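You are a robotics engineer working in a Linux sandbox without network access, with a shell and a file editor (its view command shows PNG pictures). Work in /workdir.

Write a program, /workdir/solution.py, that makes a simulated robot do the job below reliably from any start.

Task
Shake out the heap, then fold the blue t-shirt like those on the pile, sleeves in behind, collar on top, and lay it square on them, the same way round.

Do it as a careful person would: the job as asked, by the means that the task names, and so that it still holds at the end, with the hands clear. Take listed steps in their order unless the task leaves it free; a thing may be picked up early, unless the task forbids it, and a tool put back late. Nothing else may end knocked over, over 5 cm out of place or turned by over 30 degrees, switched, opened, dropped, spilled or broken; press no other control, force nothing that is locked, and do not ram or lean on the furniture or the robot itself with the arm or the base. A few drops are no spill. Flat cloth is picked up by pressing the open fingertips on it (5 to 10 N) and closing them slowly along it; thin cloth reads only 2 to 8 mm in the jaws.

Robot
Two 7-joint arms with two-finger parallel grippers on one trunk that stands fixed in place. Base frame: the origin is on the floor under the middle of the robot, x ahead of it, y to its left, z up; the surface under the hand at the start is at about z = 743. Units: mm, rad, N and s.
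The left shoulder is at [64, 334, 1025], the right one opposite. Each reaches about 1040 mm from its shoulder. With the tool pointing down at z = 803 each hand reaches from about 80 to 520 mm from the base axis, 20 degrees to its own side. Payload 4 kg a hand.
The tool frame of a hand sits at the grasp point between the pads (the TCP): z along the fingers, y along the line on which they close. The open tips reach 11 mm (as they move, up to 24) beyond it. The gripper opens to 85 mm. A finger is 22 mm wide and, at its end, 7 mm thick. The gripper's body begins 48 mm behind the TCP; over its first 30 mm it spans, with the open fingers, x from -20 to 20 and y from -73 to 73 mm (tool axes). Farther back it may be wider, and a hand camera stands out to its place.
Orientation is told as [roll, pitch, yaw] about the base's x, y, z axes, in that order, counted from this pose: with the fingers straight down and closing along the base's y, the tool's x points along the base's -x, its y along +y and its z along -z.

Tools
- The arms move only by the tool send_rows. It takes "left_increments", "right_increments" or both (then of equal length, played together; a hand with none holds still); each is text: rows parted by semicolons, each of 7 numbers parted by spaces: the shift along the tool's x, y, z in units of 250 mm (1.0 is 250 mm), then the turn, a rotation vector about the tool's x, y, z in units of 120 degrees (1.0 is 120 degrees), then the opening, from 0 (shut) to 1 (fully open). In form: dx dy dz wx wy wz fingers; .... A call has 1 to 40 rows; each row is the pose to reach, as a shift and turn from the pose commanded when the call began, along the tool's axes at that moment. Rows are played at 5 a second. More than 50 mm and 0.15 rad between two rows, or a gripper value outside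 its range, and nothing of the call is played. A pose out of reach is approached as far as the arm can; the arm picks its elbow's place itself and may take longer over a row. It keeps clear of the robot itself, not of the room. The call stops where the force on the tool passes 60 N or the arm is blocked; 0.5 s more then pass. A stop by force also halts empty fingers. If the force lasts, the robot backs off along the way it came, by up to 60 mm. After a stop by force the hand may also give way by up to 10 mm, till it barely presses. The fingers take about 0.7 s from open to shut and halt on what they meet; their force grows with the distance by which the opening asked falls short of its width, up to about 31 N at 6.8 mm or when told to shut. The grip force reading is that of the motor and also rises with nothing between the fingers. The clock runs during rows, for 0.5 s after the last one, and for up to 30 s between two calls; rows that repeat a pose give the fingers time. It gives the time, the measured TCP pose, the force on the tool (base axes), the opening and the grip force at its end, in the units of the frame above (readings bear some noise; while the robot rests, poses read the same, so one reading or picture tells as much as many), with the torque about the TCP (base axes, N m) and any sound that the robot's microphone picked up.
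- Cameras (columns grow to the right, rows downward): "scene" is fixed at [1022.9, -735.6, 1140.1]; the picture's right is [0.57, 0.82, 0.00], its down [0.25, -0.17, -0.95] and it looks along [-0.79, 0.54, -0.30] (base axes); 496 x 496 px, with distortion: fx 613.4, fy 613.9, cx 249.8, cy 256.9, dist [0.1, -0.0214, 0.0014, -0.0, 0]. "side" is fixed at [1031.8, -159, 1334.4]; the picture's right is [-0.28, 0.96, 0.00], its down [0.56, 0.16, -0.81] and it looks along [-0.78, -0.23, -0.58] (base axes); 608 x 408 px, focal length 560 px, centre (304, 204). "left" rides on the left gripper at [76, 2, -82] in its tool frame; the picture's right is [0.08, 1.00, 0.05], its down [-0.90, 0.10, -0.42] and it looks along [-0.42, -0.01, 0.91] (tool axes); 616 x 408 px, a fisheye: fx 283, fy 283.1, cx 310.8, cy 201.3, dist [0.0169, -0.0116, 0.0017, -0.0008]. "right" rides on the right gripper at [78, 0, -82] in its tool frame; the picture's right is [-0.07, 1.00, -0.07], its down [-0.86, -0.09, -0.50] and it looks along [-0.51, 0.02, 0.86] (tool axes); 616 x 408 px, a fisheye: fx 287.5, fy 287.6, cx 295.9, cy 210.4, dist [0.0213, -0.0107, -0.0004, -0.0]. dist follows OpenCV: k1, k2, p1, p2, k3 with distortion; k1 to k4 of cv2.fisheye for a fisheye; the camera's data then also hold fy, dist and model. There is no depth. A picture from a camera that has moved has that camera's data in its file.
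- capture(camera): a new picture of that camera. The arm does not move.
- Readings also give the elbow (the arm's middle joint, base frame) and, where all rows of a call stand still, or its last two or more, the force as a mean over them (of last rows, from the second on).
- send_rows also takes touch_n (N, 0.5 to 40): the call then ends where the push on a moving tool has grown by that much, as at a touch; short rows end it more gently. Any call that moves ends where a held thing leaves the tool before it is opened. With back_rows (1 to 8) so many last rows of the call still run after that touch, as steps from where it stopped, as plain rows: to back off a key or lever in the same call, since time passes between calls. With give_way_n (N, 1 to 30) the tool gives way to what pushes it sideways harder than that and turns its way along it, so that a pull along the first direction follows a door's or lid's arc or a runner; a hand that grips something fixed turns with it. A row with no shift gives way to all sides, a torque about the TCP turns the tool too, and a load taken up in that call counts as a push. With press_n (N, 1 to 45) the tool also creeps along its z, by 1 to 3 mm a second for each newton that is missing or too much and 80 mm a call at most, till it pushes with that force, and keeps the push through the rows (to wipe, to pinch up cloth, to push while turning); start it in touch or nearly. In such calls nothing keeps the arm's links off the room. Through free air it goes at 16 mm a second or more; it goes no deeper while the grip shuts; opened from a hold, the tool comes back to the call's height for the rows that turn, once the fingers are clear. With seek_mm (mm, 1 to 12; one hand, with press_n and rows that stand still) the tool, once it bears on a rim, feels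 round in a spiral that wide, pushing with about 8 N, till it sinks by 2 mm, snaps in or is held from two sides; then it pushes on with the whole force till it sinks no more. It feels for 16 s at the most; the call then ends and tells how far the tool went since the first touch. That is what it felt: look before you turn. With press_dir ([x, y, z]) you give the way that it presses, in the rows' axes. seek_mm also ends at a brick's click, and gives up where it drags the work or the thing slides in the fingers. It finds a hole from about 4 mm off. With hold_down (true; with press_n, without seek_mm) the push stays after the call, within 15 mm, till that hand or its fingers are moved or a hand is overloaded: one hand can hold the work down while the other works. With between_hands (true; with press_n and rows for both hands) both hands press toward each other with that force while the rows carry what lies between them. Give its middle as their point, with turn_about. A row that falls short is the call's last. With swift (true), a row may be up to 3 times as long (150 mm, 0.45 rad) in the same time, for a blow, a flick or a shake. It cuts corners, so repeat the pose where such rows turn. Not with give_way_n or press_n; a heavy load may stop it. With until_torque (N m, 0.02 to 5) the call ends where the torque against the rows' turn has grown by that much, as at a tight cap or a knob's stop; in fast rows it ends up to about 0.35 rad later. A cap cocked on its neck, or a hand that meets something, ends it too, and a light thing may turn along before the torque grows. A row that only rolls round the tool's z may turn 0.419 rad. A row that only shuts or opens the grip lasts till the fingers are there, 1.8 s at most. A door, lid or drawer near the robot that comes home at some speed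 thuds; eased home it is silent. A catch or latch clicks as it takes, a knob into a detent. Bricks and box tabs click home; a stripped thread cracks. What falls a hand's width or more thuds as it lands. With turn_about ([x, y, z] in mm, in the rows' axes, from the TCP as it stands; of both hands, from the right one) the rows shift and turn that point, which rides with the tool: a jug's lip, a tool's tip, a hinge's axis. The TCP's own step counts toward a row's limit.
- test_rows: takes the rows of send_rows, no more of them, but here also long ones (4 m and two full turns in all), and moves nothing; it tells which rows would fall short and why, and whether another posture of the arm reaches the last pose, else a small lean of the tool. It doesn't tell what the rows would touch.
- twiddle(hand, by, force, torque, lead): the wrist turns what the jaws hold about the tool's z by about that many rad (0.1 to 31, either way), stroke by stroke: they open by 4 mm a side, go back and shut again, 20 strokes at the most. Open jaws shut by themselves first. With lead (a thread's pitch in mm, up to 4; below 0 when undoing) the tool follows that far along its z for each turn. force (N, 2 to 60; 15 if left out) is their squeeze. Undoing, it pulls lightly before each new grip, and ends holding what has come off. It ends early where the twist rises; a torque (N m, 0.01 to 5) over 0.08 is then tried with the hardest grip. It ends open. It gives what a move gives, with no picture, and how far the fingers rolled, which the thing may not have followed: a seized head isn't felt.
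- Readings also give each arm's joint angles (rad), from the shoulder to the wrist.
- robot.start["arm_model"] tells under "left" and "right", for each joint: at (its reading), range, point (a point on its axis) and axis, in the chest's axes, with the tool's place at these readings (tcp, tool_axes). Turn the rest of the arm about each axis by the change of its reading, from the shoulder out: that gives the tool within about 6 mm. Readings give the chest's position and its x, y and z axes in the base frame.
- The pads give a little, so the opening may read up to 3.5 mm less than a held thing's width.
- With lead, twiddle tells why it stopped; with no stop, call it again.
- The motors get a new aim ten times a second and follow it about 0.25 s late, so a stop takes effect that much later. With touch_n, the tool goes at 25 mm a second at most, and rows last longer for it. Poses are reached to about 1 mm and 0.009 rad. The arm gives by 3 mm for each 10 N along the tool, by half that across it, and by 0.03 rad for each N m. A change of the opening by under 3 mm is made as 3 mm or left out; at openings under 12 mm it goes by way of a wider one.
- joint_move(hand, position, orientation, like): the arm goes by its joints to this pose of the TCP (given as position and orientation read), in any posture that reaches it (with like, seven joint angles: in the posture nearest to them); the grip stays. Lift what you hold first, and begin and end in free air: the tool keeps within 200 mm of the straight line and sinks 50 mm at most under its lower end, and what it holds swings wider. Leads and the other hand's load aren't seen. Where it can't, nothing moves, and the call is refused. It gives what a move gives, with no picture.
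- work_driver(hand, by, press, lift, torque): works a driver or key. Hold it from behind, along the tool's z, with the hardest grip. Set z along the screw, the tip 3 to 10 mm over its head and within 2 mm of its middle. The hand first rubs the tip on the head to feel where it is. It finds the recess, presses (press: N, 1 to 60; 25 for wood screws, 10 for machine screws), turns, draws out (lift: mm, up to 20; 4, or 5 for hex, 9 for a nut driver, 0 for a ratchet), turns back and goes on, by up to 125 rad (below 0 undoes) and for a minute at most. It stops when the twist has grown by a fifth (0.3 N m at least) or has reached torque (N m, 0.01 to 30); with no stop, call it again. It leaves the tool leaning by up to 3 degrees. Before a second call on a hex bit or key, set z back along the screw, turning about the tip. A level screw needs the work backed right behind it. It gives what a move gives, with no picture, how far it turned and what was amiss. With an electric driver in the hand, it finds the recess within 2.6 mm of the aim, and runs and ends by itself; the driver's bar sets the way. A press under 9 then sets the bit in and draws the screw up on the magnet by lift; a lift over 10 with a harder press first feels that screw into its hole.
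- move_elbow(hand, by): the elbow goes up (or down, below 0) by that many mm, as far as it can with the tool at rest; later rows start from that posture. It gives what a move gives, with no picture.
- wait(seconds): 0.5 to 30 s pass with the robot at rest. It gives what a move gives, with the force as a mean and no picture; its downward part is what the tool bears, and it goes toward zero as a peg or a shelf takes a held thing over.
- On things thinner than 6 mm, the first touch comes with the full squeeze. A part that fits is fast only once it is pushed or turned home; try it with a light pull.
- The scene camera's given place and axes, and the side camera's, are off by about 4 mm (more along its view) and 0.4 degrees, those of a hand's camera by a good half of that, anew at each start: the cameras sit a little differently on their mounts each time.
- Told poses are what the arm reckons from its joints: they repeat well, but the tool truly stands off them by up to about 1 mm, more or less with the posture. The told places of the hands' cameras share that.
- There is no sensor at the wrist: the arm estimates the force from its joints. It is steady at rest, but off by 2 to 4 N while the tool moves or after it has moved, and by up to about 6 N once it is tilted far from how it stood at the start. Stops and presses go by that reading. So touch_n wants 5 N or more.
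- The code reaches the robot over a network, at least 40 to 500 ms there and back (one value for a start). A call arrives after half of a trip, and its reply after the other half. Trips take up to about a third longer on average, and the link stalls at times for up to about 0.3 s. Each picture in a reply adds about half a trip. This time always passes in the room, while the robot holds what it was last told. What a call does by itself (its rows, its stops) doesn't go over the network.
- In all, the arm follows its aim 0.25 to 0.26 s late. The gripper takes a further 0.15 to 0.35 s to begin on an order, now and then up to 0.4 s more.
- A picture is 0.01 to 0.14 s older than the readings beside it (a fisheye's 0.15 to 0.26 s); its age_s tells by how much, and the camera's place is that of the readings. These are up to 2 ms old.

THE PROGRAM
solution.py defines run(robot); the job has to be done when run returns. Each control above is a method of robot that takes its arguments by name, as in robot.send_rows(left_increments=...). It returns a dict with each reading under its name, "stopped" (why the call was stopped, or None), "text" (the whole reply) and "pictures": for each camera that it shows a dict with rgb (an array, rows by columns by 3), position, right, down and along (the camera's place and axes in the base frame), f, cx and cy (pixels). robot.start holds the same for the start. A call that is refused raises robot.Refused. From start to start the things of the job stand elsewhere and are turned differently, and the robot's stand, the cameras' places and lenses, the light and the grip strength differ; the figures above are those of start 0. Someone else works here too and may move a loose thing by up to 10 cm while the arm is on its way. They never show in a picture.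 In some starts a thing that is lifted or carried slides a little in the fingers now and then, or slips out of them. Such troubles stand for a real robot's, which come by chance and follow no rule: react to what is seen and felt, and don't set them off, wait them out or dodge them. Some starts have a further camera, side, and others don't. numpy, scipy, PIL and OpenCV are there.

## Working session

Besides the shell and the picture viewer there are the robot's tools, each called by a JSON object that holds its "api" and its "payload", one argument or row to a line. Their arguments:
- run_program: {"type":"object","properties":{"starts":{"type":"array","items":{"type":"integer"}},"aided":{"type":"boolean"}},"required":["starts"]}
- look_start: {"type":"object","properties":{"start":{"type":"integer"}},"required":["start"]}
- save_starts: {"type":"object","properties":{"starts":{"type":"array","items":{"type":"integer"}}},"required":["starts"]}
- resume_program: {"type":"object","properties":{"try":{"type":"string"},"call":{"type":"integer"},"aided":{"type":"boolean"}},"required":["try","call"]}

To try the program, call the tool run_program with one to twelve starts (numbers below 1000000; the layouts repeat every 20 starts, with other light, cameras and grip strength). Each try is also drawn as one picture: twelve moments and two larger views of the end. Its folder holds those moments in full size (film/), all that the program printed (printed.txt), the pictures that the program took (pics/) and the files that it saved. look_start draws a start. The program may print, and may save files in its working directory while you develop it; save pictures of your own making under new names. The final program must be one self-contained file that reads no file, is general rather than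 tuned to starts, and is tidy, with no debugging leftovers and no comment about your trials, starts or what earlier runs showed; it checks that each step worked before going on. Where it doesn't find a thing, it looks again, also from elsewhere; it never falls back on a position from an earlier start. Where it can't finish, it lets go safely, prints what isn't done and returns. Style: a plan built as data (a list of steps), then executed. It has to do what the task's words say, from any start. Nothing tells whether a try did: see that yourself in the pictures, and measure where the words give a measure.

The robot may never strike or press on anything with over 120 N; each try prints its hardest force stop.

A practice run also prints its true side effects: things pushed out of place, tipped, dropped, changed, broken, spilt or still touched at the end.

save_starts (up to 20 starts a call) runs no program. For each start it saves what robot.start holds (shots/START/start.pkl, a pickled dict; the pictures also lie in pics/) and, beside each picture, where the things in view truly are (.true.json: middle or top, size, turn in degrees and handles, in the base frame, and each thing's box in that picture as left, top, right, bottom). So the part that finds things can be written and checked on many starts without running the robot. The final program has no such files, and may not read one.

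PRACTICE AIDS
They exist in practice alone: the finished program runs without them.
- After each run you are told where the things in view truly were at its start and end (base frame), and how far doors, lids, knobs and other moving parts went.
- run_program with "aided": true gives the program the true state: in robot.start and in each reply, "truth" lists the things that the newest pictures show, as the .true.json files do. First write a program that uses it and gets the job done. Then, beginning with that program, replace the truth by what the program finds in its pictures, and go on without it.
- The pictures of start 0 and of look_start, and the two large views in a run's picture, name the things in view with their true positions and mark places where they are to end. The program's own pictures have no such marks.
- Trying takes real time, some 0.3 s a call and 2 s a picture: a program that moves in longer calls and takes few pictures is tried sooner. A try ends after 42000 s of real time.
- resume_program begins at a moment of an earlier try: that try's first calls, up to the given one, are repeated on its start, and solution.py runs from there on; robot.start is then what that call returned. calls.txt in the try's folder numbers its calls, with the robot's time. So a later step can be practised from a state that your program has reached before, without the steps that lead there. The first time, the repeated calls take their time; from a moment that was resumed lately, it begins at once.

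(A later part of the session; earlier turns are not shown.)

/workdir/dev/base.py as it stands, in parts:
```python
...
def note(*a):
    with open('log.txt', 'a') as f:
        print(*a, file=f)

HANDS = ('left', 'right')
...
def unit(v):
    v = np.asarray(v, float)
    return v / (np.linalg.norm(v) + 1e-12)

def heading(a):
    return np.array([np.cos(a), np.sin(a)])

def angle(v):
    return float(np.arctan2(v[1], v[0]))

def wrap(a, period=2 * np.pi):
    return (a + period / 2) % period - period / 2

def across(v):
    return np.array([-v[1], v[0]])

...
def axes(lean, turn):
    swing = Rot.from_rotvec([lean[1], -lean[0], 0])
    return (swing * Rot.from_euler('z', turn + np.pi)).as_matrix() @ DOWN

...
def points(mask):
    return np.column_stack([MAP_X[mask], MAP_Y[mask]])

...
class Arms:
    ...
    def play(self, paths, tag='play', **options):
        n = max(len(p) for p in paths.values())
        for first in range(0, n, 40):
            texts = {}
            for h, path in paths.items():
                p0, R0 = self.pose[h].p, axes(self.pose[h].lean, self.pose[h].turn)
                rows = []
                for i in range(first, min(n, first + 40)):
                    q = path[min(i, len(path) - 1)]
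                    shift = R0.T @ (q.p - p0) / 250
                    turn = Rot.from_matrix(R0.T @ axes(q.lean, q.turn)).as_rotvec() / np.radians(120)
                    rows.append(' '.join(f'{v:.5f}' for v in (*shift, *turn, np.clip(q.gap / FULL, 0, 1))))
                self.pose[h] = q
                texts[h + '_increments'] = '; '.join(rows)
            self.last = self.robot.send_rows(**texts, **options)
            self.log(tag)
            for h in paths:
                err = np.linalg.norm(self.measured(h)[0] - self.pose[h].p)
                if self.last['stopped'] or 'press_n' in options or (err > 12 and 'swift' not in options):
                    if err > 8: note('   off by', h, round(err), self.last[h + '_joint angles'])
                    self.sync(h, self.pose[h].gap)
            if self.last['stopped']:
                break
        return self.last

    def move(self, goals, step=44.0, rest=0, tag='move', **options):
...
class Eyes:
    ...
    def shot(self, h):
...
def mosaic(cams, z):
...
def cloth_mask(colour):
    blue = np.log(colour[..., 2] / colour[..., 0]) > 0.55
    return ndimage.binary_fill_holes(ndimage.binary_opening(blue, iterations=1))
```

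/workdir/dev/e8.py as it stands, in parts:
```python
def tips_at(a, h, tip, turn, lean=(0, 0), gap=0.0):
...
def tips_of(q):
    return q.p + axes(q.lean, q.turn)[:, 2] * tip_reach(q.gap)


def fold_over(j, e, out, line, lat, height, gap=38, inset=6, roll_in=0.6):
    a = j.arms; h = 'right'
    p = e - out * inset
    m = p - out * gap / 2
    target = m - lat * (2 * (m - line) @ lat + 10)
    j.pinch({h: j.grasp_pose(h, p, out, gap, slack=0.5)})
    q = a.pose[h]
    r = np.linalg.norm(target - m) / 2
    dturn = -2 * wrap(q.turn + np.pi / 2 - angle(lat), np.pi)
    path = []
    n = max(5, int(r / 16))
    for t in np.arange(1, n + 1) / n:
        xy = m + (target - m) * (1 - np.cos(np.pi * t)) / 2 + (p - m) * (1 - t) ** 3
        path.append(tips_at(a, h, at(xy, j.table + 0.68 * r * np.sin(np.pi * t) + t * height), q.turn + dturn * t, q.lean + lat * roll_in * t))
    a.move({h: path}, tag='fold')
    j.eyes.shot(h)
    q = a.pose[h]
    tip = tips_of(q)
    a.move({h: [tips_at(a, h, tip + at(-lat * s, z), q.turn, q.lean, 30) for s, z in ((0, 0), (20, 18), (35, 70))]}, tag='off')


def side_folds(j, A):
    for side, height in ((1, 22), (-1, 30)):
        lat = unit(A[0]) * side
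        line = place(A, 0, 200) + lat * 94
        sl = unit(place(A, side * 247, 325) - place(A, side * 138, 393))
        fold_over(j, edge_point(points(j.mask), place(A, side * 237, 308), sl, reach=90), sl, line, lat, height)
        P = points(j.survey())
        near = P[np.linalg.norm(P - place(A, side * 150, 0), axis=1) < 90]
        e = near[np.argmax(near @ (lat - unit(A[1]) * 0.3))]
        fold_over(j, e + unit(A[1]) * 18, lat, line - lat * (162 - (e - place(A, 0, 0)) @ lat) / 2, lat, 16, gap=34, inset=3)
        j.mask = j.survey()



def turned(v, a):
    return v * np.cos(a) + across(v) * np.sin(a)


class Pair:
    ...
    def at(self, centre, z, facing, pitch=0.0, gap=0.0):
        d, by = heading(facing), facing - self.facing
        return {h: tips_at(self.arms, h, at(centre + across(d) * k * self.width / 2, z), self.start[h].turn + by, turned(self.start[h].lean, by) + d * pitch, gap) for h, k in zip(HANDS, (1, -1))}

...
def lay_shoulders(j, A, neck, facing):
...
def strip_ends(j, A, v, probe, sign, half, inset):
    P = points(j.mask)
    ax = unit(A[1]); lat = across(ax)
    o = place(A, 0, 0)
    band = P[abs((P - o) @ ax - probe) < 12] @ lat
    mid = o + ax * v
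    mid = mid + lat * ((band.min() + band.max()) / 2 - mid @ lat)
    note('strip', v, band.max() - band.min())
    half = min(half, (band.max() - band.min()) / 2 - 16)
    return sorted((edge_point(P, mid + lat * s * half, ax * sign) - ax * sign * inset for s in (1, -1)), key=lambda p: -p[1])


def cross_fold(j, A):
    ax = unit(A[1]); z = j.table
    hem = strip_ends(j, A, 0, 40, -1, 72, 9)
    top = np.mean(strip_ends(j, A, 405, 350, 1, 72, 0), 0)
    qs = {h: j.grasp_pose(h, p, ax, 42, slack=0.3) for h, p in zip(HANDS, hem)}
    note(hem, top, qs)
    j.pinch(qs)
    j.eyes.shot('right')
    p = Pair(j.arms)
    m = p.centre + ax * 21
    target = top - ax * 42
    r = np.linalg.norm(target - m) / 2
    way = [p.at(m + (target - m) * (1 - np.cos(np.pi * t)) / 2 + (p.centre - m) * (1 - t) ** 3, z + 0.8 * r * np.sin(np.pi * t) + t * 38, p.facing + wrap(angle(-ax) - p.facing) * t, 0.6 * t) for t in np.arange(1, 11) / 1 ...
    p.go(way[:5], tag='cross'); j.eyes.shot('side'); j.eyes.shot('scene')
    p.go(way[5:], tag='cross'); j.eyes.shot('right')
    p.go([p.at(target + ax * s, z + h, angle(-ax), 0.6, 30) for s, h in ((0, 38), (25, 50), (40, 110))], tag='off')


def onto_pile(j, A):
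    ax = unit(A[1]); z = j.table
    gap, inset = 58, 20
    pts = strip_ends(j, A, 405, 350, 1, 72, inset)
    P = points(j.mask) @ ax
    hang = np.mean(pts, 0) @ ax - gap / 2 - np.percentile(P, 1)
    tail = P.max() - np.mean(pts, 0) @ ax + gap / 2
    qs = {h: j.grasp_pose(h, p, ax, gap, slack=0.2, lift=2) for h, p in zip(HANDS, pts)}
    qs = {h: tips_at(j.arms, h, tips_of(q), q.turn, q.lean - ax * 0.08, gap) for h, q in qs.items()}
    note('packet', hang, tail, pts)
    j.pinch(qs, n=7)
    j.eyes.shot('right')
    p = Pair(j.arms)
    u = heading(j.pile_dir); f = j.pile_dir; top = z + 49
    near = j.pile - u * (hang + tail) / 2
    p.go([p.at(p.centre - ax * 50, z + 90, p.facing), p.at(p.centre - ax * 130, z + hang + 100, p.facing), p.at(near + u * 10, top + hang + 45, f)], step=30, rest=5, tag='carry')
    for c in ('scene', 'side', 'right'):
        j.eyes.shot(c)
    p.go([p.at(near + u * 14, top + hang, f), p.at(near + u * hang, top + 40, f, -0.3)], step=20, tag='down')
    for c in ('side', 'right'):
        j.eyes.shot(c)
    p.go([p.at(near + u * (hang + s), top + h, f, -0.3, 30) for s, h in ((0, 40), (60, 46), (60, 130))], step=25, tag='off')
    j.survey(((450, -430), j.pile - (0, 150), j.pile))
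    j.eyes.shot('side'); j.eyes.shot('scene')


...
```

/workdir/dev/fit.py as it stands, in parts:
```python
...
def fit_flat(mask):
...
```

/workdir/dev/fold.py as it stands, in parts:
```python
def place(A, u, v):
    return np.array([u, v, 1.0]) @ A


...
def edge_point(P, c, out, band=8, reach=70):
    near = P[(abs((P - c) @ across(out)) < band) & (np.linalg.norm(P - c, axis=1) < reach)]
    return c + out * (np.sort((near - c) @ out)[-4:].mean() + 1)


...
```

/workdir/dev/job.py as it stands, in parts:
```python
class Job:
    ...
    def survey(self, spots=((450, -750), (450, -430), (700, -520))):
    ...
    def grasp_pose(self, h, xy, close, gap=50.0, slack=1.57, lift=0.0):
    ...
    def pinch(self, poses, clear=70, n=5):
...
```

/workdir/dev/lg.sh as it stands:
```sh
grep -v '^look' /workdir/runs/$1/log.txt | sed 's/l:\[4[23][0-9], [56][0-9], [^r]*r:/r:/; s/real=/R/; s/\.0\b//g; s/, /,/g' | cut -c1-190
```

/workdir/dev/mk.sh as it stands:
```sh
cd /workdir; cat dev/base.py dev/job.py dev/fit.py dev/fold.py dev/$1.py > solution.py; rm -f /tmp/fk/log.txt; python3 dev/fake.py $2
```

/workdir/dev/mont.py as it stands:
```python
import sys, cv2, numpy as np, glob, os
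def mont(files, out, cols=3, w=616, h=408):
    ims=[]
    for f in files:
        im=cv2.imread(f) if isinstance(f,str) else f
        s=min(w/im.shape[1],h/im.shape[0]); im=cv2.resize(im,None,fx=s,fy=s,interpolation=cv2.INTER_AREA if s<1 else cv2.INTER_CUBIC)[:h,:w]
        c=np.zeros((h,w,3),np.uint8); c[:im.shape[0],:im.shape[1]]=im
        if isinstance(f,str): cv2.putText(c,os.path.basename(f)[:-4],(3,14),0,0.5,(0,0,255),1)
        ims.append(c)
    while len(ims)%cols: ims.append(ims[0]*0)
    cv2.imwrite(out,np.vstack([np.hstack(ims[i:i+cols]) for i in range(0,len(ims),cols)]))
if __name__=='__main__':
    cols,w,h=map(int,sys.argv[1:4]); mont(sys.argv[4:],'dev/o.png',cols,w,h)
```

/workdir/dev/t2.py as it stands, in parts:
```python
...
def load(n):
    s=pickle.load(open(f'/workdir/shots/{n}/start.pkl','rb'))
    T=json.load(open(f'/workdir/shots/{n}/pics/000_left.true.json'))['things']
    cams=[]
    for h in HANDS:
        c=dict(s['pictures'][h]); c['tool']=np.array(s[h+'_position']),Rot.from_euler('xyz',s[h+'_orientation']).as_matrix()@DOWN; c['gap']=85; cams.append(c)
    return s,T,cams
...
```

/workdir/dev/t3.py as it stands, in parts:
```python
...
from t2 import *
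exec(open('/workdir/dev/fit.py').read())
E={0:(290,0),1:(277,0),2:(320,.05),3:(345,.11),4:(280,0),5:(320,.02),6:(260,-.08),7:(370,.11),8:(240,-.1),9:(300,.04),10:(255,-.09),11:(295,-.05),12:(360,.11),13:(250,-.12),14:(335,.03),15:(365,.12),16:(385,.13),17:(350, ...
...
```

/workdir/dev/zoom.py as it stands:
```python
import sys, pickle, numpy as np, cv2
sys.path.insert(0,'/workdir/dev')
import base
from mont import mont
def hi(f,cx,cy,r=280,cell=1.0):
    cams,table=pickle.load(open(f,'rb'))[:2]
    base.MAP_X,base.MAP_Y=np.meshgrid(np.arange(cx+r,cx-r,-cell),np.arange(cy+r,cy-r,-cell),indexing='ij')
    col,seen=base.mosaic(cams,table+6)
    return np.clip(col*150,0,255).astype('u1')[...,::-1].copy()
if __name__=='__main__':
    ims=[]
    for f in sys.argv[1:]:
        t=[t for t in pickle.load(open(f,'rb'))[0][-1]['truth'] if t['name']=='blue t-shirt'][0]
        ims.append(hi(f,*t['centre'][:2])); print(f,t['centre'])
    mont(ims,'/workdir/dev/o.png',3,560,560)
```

```bash
cd /workdir; python3 dev/zoom.py runs/012_start11/map0[234678].pkl >/dev/null; sh dev/lg.sh 012_start11 | grep -v '^over\|^off\|^fold' | cut -c1-170; ls runs/012_start11/pics | grep png | tail -19 | xargs
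```

```text
truth 1 [[737,-349,751],[719,-623,769],[458,-700,745],[473,-361,755]] [383,-457,749] 0.82 781 area 122572
fit 4.162280916006021 [[0.05,0.97],[-0.9,0.07],[771.21,-490.2]]
pinch    t=220.7 R28 l:[424,-341,766] e[0.3,0.3,2.2] F[1.2,-0.9,2.7] w2.1 r:[413,-583,765] e[1.9,-1.3,2.7] F[2.3,-0.3,4.1] w2.4 
lift     t=225.4 R59 l:[694,-299,1192] e[0,-0.7,0.8] F[-2.3,-0.3,-0.2] w2.1 r:[812,-525,1197] e[1.2,-0.7,-0.5] F[0.2,-1.1,0.3] w2.4 
lay      t=230.7 R91 l:[348,-493,768] e[-0.3,1,0.2] F[0.3,0.1,0.1] w2.1 r:[471,-723,773] e[1.3,-0.8,0.6] F[0.5,-0.6,1] w2.4 
   off by left 81 [1.48,1.384,0.344,0.541,0.309,0.738,-0.583]
   off by right 67 [-0.744,0.911,0.475,1.506,-0.944,1.028,0.567]
truth 2 [[698,-297,741],[822,-583,752],[576,-790,750],[396,-375,743]] [385,-619,751] 0.92 766 area 138820
fit 2.867962350482045 [[-0.42,0.93],[-0.88,-0.41],[760.43,-440.02]]
pinch    t=252.1 R147 r:[385,-387,765] e[0.3,-0.5,2.6] F[0.8,-1,7.2] w2.8 
truth 3 [[731,-355,746],[822,-583,752],[574,-791,751],[499,-593,776]] [383,-618,746] 0.74 778 area 109712
pinch    t=271.6 R202 r:[704,-343,767] e[1.4,-0.5,4.2] F[0.5,-2.2,6.4] w3.5 
truth 4 [[755,-414,753],[826,-577,752],[574,-791,750],[504,-596,773]] [384,-616,747] 0.71 775 area 105880
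pinch    t=291.1 R248 r:[593,-787,765] e[0.9,-0.1,2.5] F[1.4,0.4,4.1] w2.1 
truth 5 [[755,-414,753],[809,-528,746],[452,-522,761],[503,-588,764]] [389,-622,744] 0.52 775 area 76856
pinch    t=312.8 R311 r:[797,-558,768] e[1.2,0.7,4] F[0.6,-0.6,6] w3.1 
truth 6 [[758,-410,757],[791,-481,751],[456,-522,761],[504,-589,763]] [389,-620,744] 0.5 772 area 73900
strip 0 173.62602984871762
strip 405 176.28329817169208
[array([ 738.41960116,-372.45045223]),array([ 800.76929112,-499.64520848])] [ 400.14738322 -615.53794092] {'left': Pose(p=array([ 727.34560807,-359.25559815, 761.08636384
pinch    t=333 R363 l:[727,-359,764] e[0.4,-0.7,1.9] F[0,-0.4,-0.7] w2.4 r:[799,-496,768] e[0.5,-0.4,3.8] F[-1.2,-2,5] w3.1 
cross    t=336.6 R390 l:[550,-446,912] e[0.8,-1.1,2.2] F[-1.7,0.3,0] w2.4 r:[620,-582,919] e[0.6,1.1,-0.3] F[0.9,-1.2,-0.5] w3.1 
cross    t=343.9 R442 l:[408,-515,843] e[17.7,4.1,71.8] F[-1,-0.6,0.9] w2.4 r:[464,-660,835] e[9.6,4.5,39.4] F[1.3,0.6,1] w3.1 
   off by left 74 [1.381,1.489,-0.284,0.48,1.721,0.944,-1.421]
   off by right 41 [-0.906,0.648,0.108,1.934,-1.182,0.63,0.916]
   off by left 61 [1.381,1.489,-0.284,0.48,1.721,0.944,-1.421]
   off by right 62 [-0.927,0.668,0.094,1.936,-1.206,0.628,0.955]
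truth 7 [[400,-535,761],[438,-653,764],[468,-519,753],[514,-586,760]] [400,-616,745] 0.28 794 area 40116
strip 405 198.26075016891082
packet 159.93701174060706 61.89864395193216 [array([ 401.66997808,-522.49341194]),array([ 440.64892339,-663.1876249 ])]
pinch    t=362.8 R513 l:[394,-509,767] e[-0,0.4,1.7] F[-1.5,3,2.8] w3.5 r:[441,-666,770] e[2.1,-1.5,5.1] F[2.3,-0.6,7.9] w7.3 
carry    t=369.6 R574 l:[481,-46,1010] e[0.2,0.8,-0.9] F[-2.1,-0.9,-0.4] w3.5 r:[461,-207,1016] e[-0.1,-0.5,-0.2] F[0.7,-0.8,-0.7] w5.9 
down     t=374.3 R623 l:[636,-68,846] e[-0.2,-0.2,-0.5] F[-0.7,-0.9,-0.4] w3.5 r:[616,-229,851] e[-0.7,-0.7,-0.2] F[1,-0.2,1.7] w5.9 
truth 8 [[650,-107,798],[649,-200,799],[549,-106,808],[512,-187,812]] [585,-222,830] 0.28 862 area False
185_right.png 188_right.png 190_side.png 191_scene.png 193_right.png 196_right.png 198_right.png 201_right.png 204_right.png 206_scene.png 207_side.png 208_right.png 210_side.png 211_right.png 214_right.png 216_right.png 218_right.png 219_side.png 220_scene.png
```

View /workdir/dev/o.png

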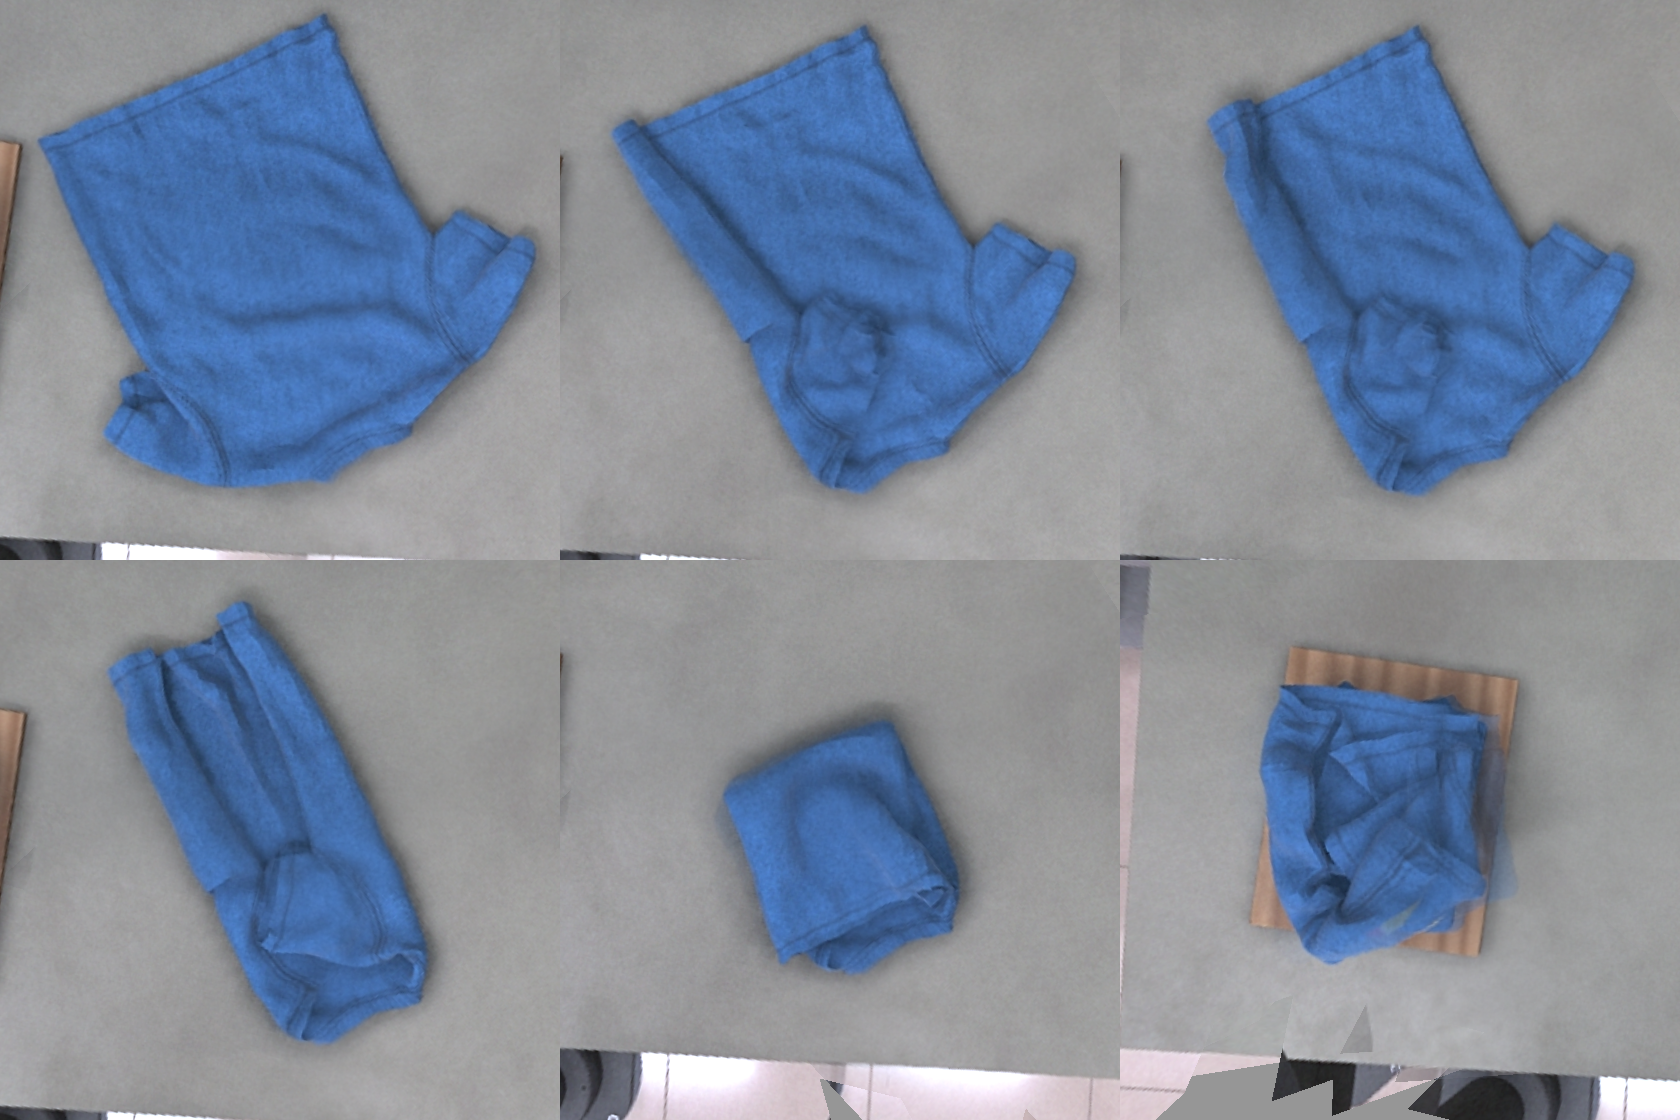

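```bash
cd /workdir; p=runs/012_start11/pics; python3 dev/mont.py 3 540 380 $p/190_side.png $p/204_right.png $p/206_scene.png $p/207_side.png $p/211_right.png $p/219_side.png
```

```text
(no output)
```

View /workdir/dev/o.png

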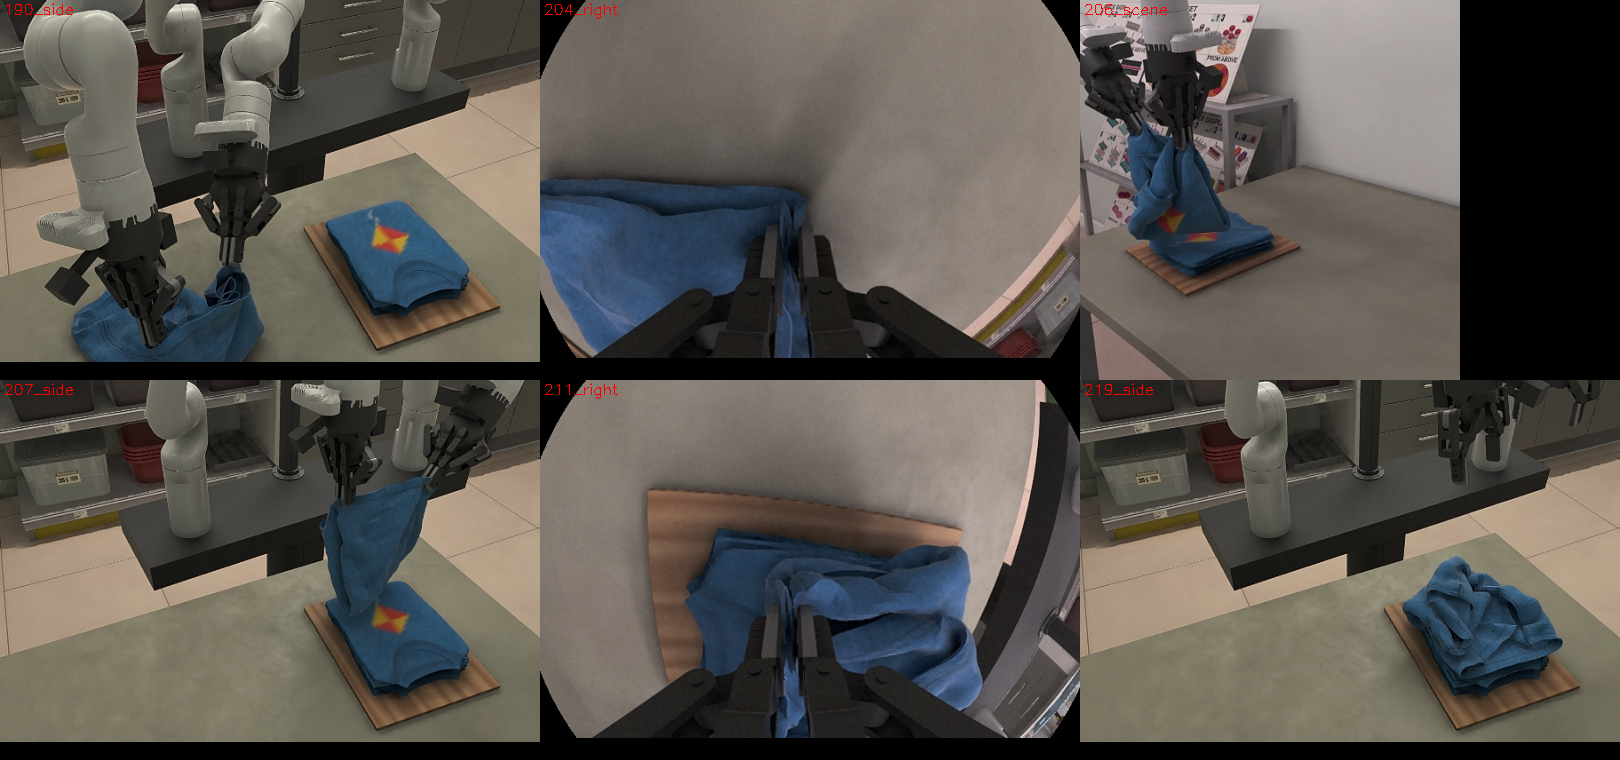

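```bash
cd /workdir; sed -n 92,104p runs/012_start11/calls.txt | xargs; python3 - <<'EOF'
s=open('dev/e8.py').read()
s=s.replace("def fold_over(j, e, out, line, lat, height, gap=38, inset=6, roll_in=0.6):","def fold_over(j, e, out, line, lat, height, gap=38, inset=6, roll_in=0.6, target=None):")
s=s.replace("    target = m - lat * (2 * (m - line) @ lat + 10)","    if target is None: target = m - lat * (2 * (m - line) @ lat + 10)")
s=s.replace("        fold_over(j, edge_point(points(j.mask), place(A, side * 237, 308), sl, reach=90), sl, line, lat, height)",
"""        P = points(j.mask)
        corner = P[np.argmax(P @ (lat - unit(A[1]) * 0.1))]
        sl = unit(corner - place(A, side * 138, 393))
        e = edge_point(P, corner + across(sl) * np.sign(-across(sl) @ A[1]) * 17, sl, reach=60)
        fold_over(j, e, sl, line, lat, height, target=place(A, -side * 24, 332))""")
s=s.replace("0.6 * t) for t in","0.15 * t) for t in").replace("angle(-ax), 0.6, 30) for s, h in ((0, 38), (25, 50), (40, 110))","angle(-ax), 0.15, 30) for s, h in ((0, 38), (40, 42), (40, 110))")
s=s.replace("    top = np.mean(strip_ends(j, A, 405, 350, 1, 72, 0), 0)","    top = j.top = np.mean(strip_ends(j, A, 405, 375, 1, 25, 0), 0)").replace("target = top - ax * 42","target = top - ax * 50")
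s=s.replace("""    gap, inset = 58, 20
    pts = strip_ends(j, A, 405, 350, 1, 72, inset)""","""    gap = 62
    pts = [j.top - ax * 27 - across(ax) * k * 62 for k in (1, -1)]""")
s=s.replace("""    j.mask = j.survey()
    cost, A = fit_flat(j.mask); note('fit', cost, A.round(2).tolist())
    lay_shoulders(j, A, np.array([380., -632.]), 0.5)
""","")
open('dev/e9.py','w').write(s)
b=open('dev/base.py').read()
b=b.replace("self.last[h + '_joint angles'])\n                    self.sync","self.last[h + '_joint angles'], self.last['text'][:600].replace('\\n', ' '))\n                    self.sync")
open('dev/base.py','w').write(b)
EOF
cat >> dev/e9.py <<'EOF'
    def rows(h, q):
        p0, R0 = a.pose[h].p, axes(a.pose[h].lean, a.pose[h].turn)
        return ' '.join(f'{v:.5f}' for v in (*(R0.T @ (q.p - p0) / 250), *(Rot.from_matrix(R0.T @ axes(q.lean, q.turn)).as_rotvec() / np.radians(120)), 0))
    d = heading(0.5)
    def two(l, w, pitch, z):
        return {h: tips_at(a, h, at(np.array(l) - across(d) * w * k, j.table + z), 0.5 - np.pi / 2, -across(d) * 0.6 * (1 - k) + d * pitch) for h, k in zip(HANDS, (0, 1))}
    a.move(two((500, -480), 140, 0, 200))
    for l in ((345, -510), (390, -550)):
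        for w in (124, 250):
            for pitch in (0, 0.2, 0.4, 0.6):
                q = two(l, w, pitch, 60)
                note('test', l, w, pitch, robot.test_rows(**{h + '_increments': rows(h, q[h]) for h in HANDS})['text'][:400])
EOF
sh dev/mk.sh e9 runs/012_start11/map02.pkl; tail -1 /tmp/fk/log.txt | cut -c1-200
```

```text
92 213.7 s capture 93 217.7 s send_rows 94 220.7 s send_rows 95 225.4 s send_rows 96 225.5 s capture 97 230.7 s send_rows 98 236.2 s send_rows 99 240.9 s send_rows 100 241.1 s capture 101 243.4 s send_rows 102 243.5 s capture 103 245.9 s send_rows 104 246.1 s capture
move     t=138.4 real=2 l:[492, -466, 956] e[-0.0, 0.0, 0.0] F[0.0, 0.0, 0.0] w4 r:[567, -603, 962] e[0.0, 0.0, -0.0] F[0.0, 0.0, 0.0] w4 Traceback (most recent call last):
  File "/workdir/dev/fake.py", line 36, in <module>
    os.makedirs('/tmp/fk',exist_ok=True); os.chdir('/tmp/fk'); m.run(Fake(n))
                                                               ~~~~~^^^^^^^^^
  File "/workdir/solution.py", line 648, in run
    note('test', l, w, pitch, robot.test_rows(**{h + '_increments': rows(h, q[h]) for h in HANDS})['text'][:400])
                              ^^^^^^^^^^^^^^^
AttributeError: 'Fake' object has no attribute 'test_rows'. Did you mean: 'send_rows'?
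```

{"api": "resume_program", "payload": {
  "try": "012_start11",
  "call": 99,
  "aided": true
}}

```text
start 11: the program crashed; ended at 311 s after 40 calls; force stops 0; side effects: none; picture: runs/013_start11/film.png
truly, at the start (base frame, mm): blue t-shirt middle [538.0, -435.0, 767.0], its own corners (two of the hem, then the upper outer ends) [[473.0, -428.0, 741.0], [516.0, -509.0, 741.0], [550.0, -530.0, 740.0], [481.0, -361.0, 740.0]], the middle of its top edge [640.0, -439.0, 741.0], 20% lying open; folded blue t-shirt middle [568.0, -150.0, 778.0], turned -97.0 degrees; folded blue t-shirt middle [576.0, -153.0, 757.0], turned -99.0 degrees; pile board middle [573.0, -148.0, 743.0], turned -98.0 degrees
truly, at the end (base frame, mm): blue t-shirt middle [529.0, -568.0, 749.0], its own corners (two of the hem, then the upper outer ends) [[738.0, -451.0, 746.0], [696.0, -651.0, 752.0], [445.0, -729.0, 753.0], [452.0, -642.0, 755.0]], the middle of its top edge [358.0, -624.0, 745.0], 49% lying open; folded blue t-shirt middle [568.0, -150.0, 778.0], turned -97.0 degrees; folded blue t-shirt middle [576.0, -153.0, 757.0], turned -99.0 degrees; pile board middle [573.0, -148.0, 743.0], turned -98.0 degrees
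Traceback (most recent call last):
  File "solution.py", line 633, in run
    side_folds(j, A)
    ~~~~~~~~~~^^^^^^
  File "solution.py", line 537, in side_folds
    e = near[np.argmax(near @ (lat - unit(A[1]) * 0.3))]
             ~~~~~~~~~^^^^^^^^^^^^^^^^^^^^^^^^^^^^^^^^^
ValueError: attempt to get argmax of an empty sequence
```

```bash
cd /workdir; python3 dev/zoom.py runs/013_start11/map0[567].pkl >/dev/null; cp dev/o.png /tmp/a.png; sh dev/lg.sh 013_start11 | tail -36| grep -v '^over\|^off\|^fold\|^test' | cut -c1-170; grep ^test -A1 runs/013_start11/log.txt | cut -c1-260; F=$(ls runs/013_start11/pics/*png | tail -10); set -- $F; python3 dev/mont.py 3 560 370 $1 $2 $5 $7 $9 ${10}; python3 -c "
import cv2,numpy as np
cv2.imwrite('dev/o.png',np.vstack([cv2.imread('/tmp/a.png'),cv2.imread('dev/o.png')]))"
```

```text
truth 1 [[698,-297,741],[822,-583,752],[576,-790,750],[396,-375,743]] [385,-619,751] 0.92 766 area 138948
fit 2.8417375932502282 [[-0.43,0.93],[-0.88,-0.4],[760.3,-440.24]]
pinch    t=253.2 R21 r:[421,-376,766] e[1.5,-0.7,3.8] F[-0.6,-1.4,10.5] w2.1 
truth 2 [[728,-382,746],[822,-583,752],[576,-791,750],[492,-635,771]] [383,-622,746] 0.7 771 area 103680
pinch    t=274.7 R95 r:[717,-375,768] e[2.3,-0.9,5.6] F[0.8,-1.2,9.4] w2.1 
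truth 3 [[749,-419,746],[825,-586,751],[574,-793,749],[494,-633,771]] [384,-620,747] 0.69 771 area 103056
pinch    t=295.3 R141 r:[600,-777,765] e[0.4,-0.2,2.6] F[0,-1.8,4.5] w1.8 
truth 4 [[738,-451,746],[696,-651,752],[445,-729,753],[452,-642,755]] [358,-624,745] 0.49 780 area 71008Traceback (most recent call last):
  File "/workdir/dev/zoom.py", line 13, in <module>
    t=[t for t in pickle.load(open(f,'rb'))[0][-1]['truth'] if t['name']=='blue t-shirt'][0]
                              ~~~~^^^^^^^^
FileNotFoundError: [Errno 2] No such file or directory: 'runs/013_start11/map0[567].pkl'
Traceback (most recent call last):
  File "<string>", line 3, in <module>
    cv2.imwrite('dev/o.png',np.vstack([cv2.imread('/tmp/a.png'),cv2.imread('dev/o.png')]))
                            ~~~~~~~~~^^^^^^^^^^^^^^^^^^^^^^^^^^^^^^^^^^^^^^^^^^^^^^^^^^^^
ValueError: all the input array dimensions except for the concatenation axis must match exactly, but along dimension 1, the array at index 0 has size 1620 and the array at index 1 has size 1680
```

View /workdir/dev/o.png

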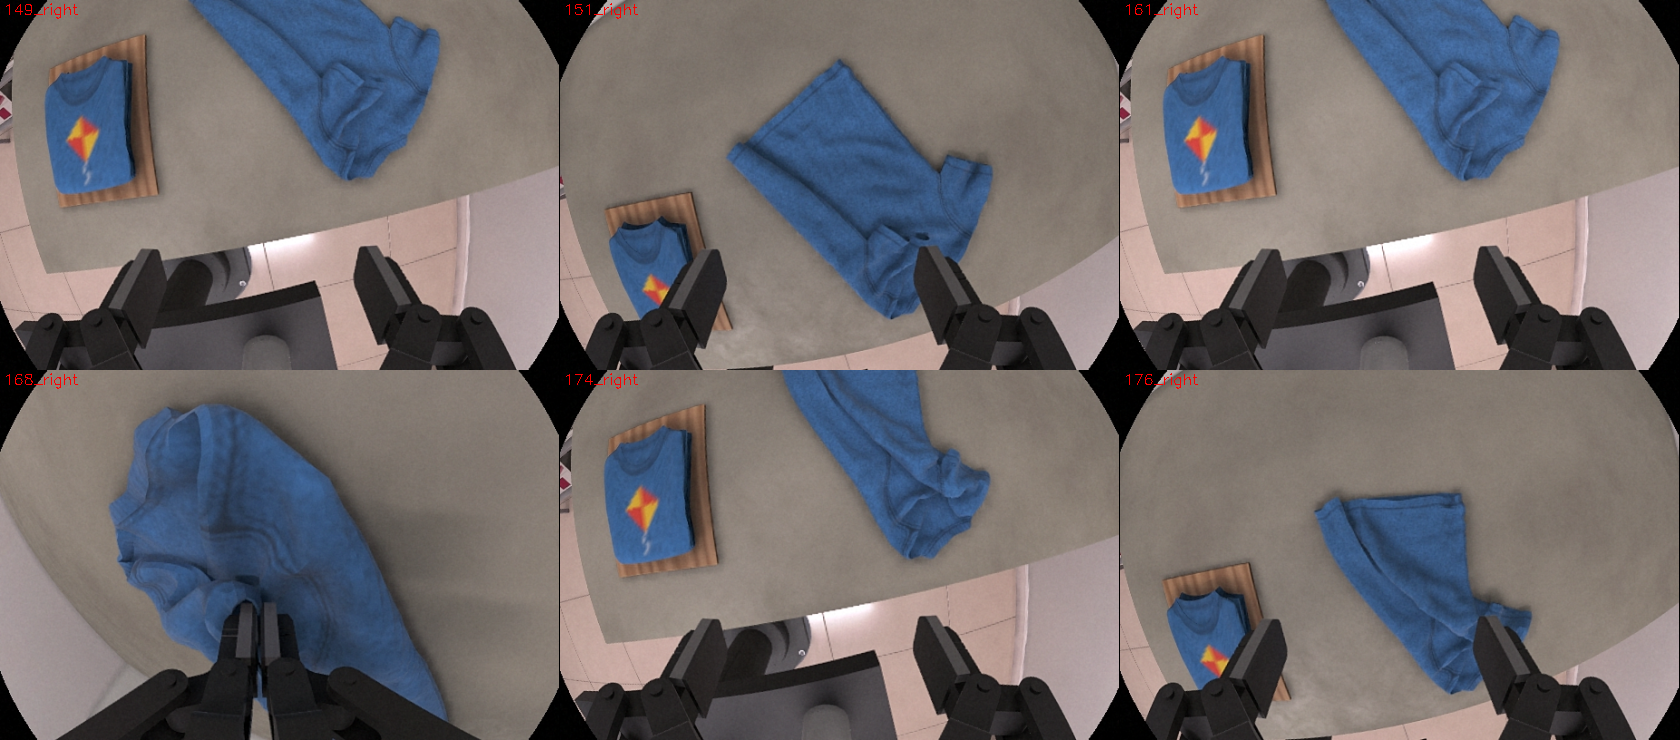

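```bash
cd /workdir; tail -8 runs/013_start11/log.txt | sed 's/l:.* r:/r:/' | cut -c1-150; ls runs/013_start11/film | xargs; p=runs/013_start11; python3 dev/mont.py 3 540 380 $p/pics/168_right.png $(ls $p/film/*png | tail -4 | head -1) $p/pics/172_right.png
```

```text
over     t=292.8 real=130 r:[602, -777, 796] e[2.6, -0.9, -0.1] F[2.0, -2.5, 1.7] w38.1 
pinch    t=295.3 real=141 r:[600, -777, 765] e[0.4, -0.2, 2.6] F[0.0, -1.8, 4.5] w1.8 
fold     t=298.7 real=165 r:[452, -541, 789] e[0.2, -0.4, 0.4] F[2.2, -2.8, 0.8] w1.8 
off      t=300.9 real=177 r:[438, -508, 859] e[1.0, 0.7, 0.7] F[2.2, -0.3, 0.5] w29.7 
look     t=305.6 real=196 r:[414, -709, 1080] e[1.5, 0.7, 0.7] F[1.9, 0.0, 0.2] w84.7 
look     t=308.1 real=198 r:[398, -416, 1079] e[1.2, 0.8, 0.6] F[1.3, -0.2, 0.3] w84.7 
look     t=310.6 real=201 r:[649, -505, 1079] e[1.6, -0.1, -0.1] F[1.4, -0.6, 0.5] w84.7 
truth 4 [[738.0, -451.0, 746.0], [696.0, -651.0, 752.0], [445.0, -729.0, 753.0], [452.0, -642.0, 755.0]] [358.0, -624.0, 745.0] 0.49 780.0 area 71008
00_205s.png 01_218s.png 02_218s.png 03_231s.png 04_245s.png 05_258s.png 06_258s.png 07_272s.png 08_288s.png 09_306s.png 10_306s.png 11_311s.png
```

View /workdir/dev/o.png

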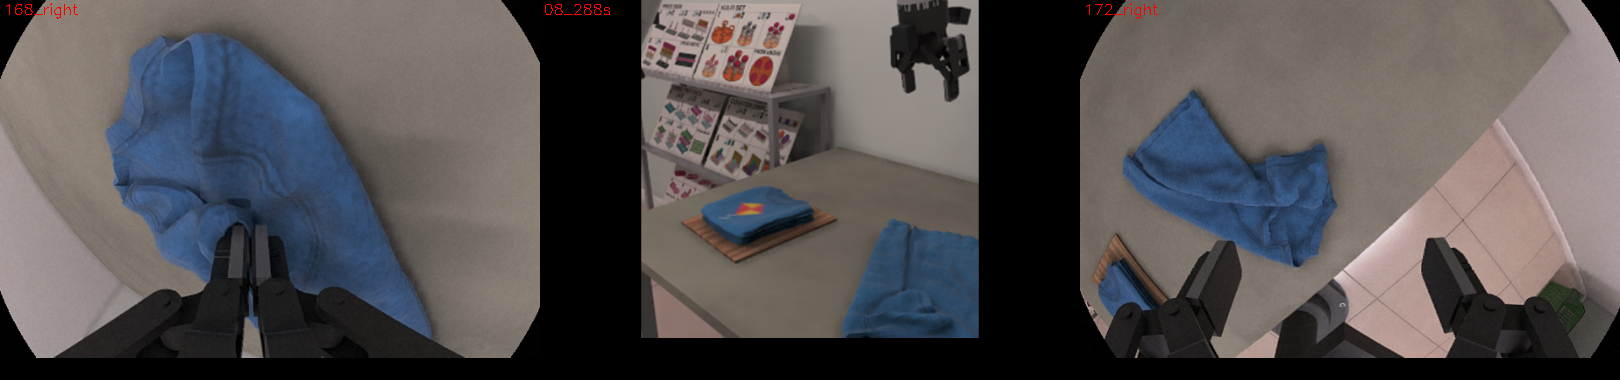

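```bash
cd /workdir; cat > dev/uv.py <<'EOF'
"""uv.py flatmap.pkl other.pkl... : draws maps in the frame of the flat fit"""
import sys,pickle; sys.path.insert(0,'/workdir/dev')
import base
from base import *
from mont import mont
exec(open('/workdir/dev/fit.py').read())
X0,Y0=base.MAP_X,base.MAP_Y
def frame(f):
    base.MAP_X,base.MAP_Y=X0,Y0
    cams,table=pickle.load(open(f,'rb'))[:2]
    lab,n=ndimage.label(cloth_mask(mosaic(cams,table+6)[0]))
    return fit_flat(lab==np.argmax(np.bincount(lab.ravel())[1:])+1)[1]
def view(f,A,half):
    cams,table=pickle.load(open(f,'rb'))[:2]
    V,U=np.meshgrid(np.arange(-30,460.),np.arange(half,-half,-1.),indexing='ij')
    base.MAP_X,base.MAP_Y=(U*A[0,k]+V*A[1,k]+A[2,k] for k in (0,1))
    im=np.clip(mosaic(cams,table+8)[0]*170,0,255).astype('u1')[...,::-1].copy()
    for u in (-95,0,95): im[::4,half-u]=(0,255,255)
    im[30+400,::4]=(0,255,255)
    cv2.putText(im,f[5:-4].replace('start',''),(3,12),0,0.4,(0,0,200),1)
    return im
if __name__=='__main__':
    ims=[]
    for f in sys.argv[1:]:
        if f[0] in '+=':
            A=frame(f[1:])
            if f[0]=='+': ims.append(view(f[1:],A,260))
        else: ims.append(view(f,A,130))
    rows=[[]]
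    for im in ims:
        if sum(i.shape[1] for i in rows[-1])+im.shape[1]>1820: rows.append([])
        rows[-1].append(im)
    rows=[np.hstack(r) for r in rows]; W=max(r.shape[1] for r in rows)
    cv2.imwrite('/workdir/dev/o.png',np.vstack([np.pad(r,((0,0),(0,W-r.shape[1]),(0,0))) for r in rows]))
EOF
python3 dev/uv.py +runs/013_start11/map01.pkl runs/013_start11/map02.pkl runs/012_start11/map0[36].pkl =runs/011_start11/map02.pkl runs/011_start11/map06.pkl
```

```text
(no output)
```

View /workdir/dev/o.png

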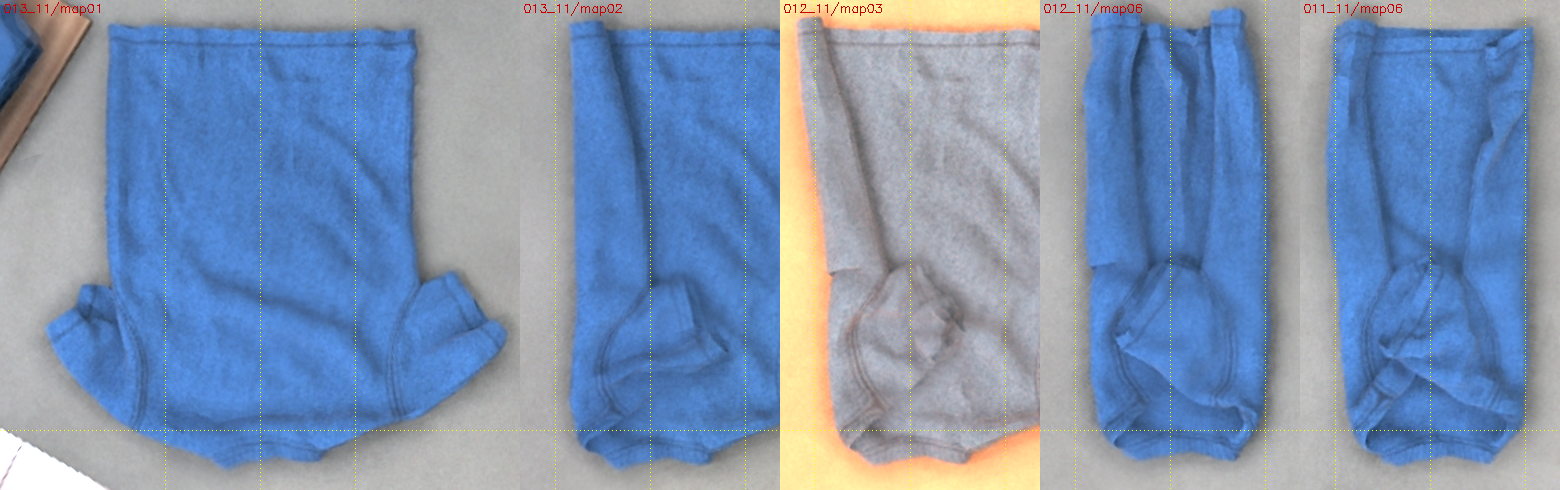

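```bash
cd /workdir; python3 - <<'EOF'
s=open('dev/e9.py').read()
a=s.index('def fold_over'); b=s.index('def turned')
s=s[:a]+'''def fold_over(j, p, out, gap, flat, target, lat, height, roll_in=0.5):
    a = j.arms; h = 'right'
    j.pinch({h: j.grasp_pose(h, p, out, gap, slack=0.5)})
    q = a.pose[h]
    r = np.linalg.norm(target - flat) / 2
    dturn = -wrap(q.turn + np.pi / 2 - angle(lat), np.pi) * 1.7
    path = []
    n = max(5, int(r / 16))
    for t in np.arange(0, n + 1) / n:
        xy = flat + (target - flat) * (1 - np.cos(np.pi * t)) / 2
        path.append(tips_at(a, h, at(xy, j.table + 0.5 * r * np.sin(np.pi * t) + 12 + t * (height - 12)), q.turn + dturn * t, q.lean + lat * roll_in * t))
    a.move({h: path}, tag='fold')
    j.eyes.shot(h)
    q = a.pose[h]
    tip = tips_of(q)
    a.move({h: [tips_at(a, h, tip + at(-lat * s, z), q.turn, q.lean, 40) for s, z in ((0, 0), (20, 70))]}, tag='off')


def side_folds(j, A):
    ax = unit(A[1])
    for side, height in ((1, 20), (-1, 28)):
        lat = unit(A[0]) * side
        P = points(j.mask)
        corner = P[np.argmax(P @ (lat - ax * 0.1))]
        sl = unit(corner - place(A, side * 138, 393))
        e = edge_point(P, corner + across(sl) * np.sign(-across(sl) @ ax) * 22, sl, reach=60)
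        fold_over(j, e - sl * 23, sl, 30, place(A, side * 203, 326), place(A, -side * 9, 330), lat, height)
        j.mask = j.survey(); P = points(j.mask)
        o = place(A, 0, 0)
        near = P[(P - o) @ ax < 80]
        e = near[np.argmax(near @ (lat - ax * 0.3))] + ax * 20
        over = (e - o) @ lat - 88
        note('over', over)
        if over > 12:
            fold_over(j, e - lat * 3, lat, 34, e - lat * 18, e - lat * (2 * over - 20 + 6), lat, 16)
            j.mask = j.survey()


'''+s[b:]
s=s.replace("strip_ends(j, A, 0, 40, -1, 72, 9)","strip_ends(j, A, 0, 40, -1, 72, 23)").replace("p, ax, 42, slack=0.3","p, ax, 32, slack=0.3").replace("p.centre + ax * 21","p.centre + ax * 16")
s=s.replace("gap = 62\n    pts = [j.top - ax * 27 - across(ax) * k * 62","gap = 54\n    pts = [j.top - ax * 26 - across(ax) * k * 70")
open('dev/e9.py','w').write(s)
EOF
sh dev/mk.sh e9 runs/012_start11/map02.pkl 2>&1 | tail -1
```

```text
AttributeError: 'Fake' object has no attribute 'test_rows'. Did you mean: 'send_rows'?
```

{"api": "resume_program", "payload": {
  "try": "012_start11",
  "call": 99,
  "aided": true
}}

```text
start 11: the program ran to its end; ended at 374 s after 91 calls; force stops 0; side effects: none; picture: runs/014_start11/film.png
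truly, at the start (base frame, mm): blue t-shirt middle [538.0, -435.0, 767.0], its own corners (two of the hem, then the upper outer ends) [[473.0, -428.0, 741.0], [516.0, -509.0, 741.0], [550.0, -530.0, 740.0], [481.0, -361.0, 740.0]], the middle of its top edge [640.0, -439.0, 741.0], 20% lying open; folded blue t-shirt middle [568.0, -150.0, 778.0], turned -97.0 degrees; folded blue t-shirt middle [576.0, -153.0, 757.0], turned -99.0 degrees; pile board middle [573.0, -148.0, 743.0], turned -98.0 degrees
truly, at the end (base frame, mm): blue t-shirt middle [562.0, -146.0, 808.0], its own corners (two of the hem, then the upper outer ends) [[683.0, -118.0, 801.0], [647.0, -200.0, 806.0], [543.0, -130.0, 803.0], [548.0, -177.0, 804.0]], the middle of its top edge [651.0, -147.0, 811.0], 27% lying open; folded blue t-shirt middle [568.0, -150.0, 778.0], turned -97.0 degrees; folded blue t-shirt middle [576.0, -153.0, 757.0], turned -99.0 degrees; pile board middle [573.0, -148.0, 743.0], turned -98.0 degrees
```

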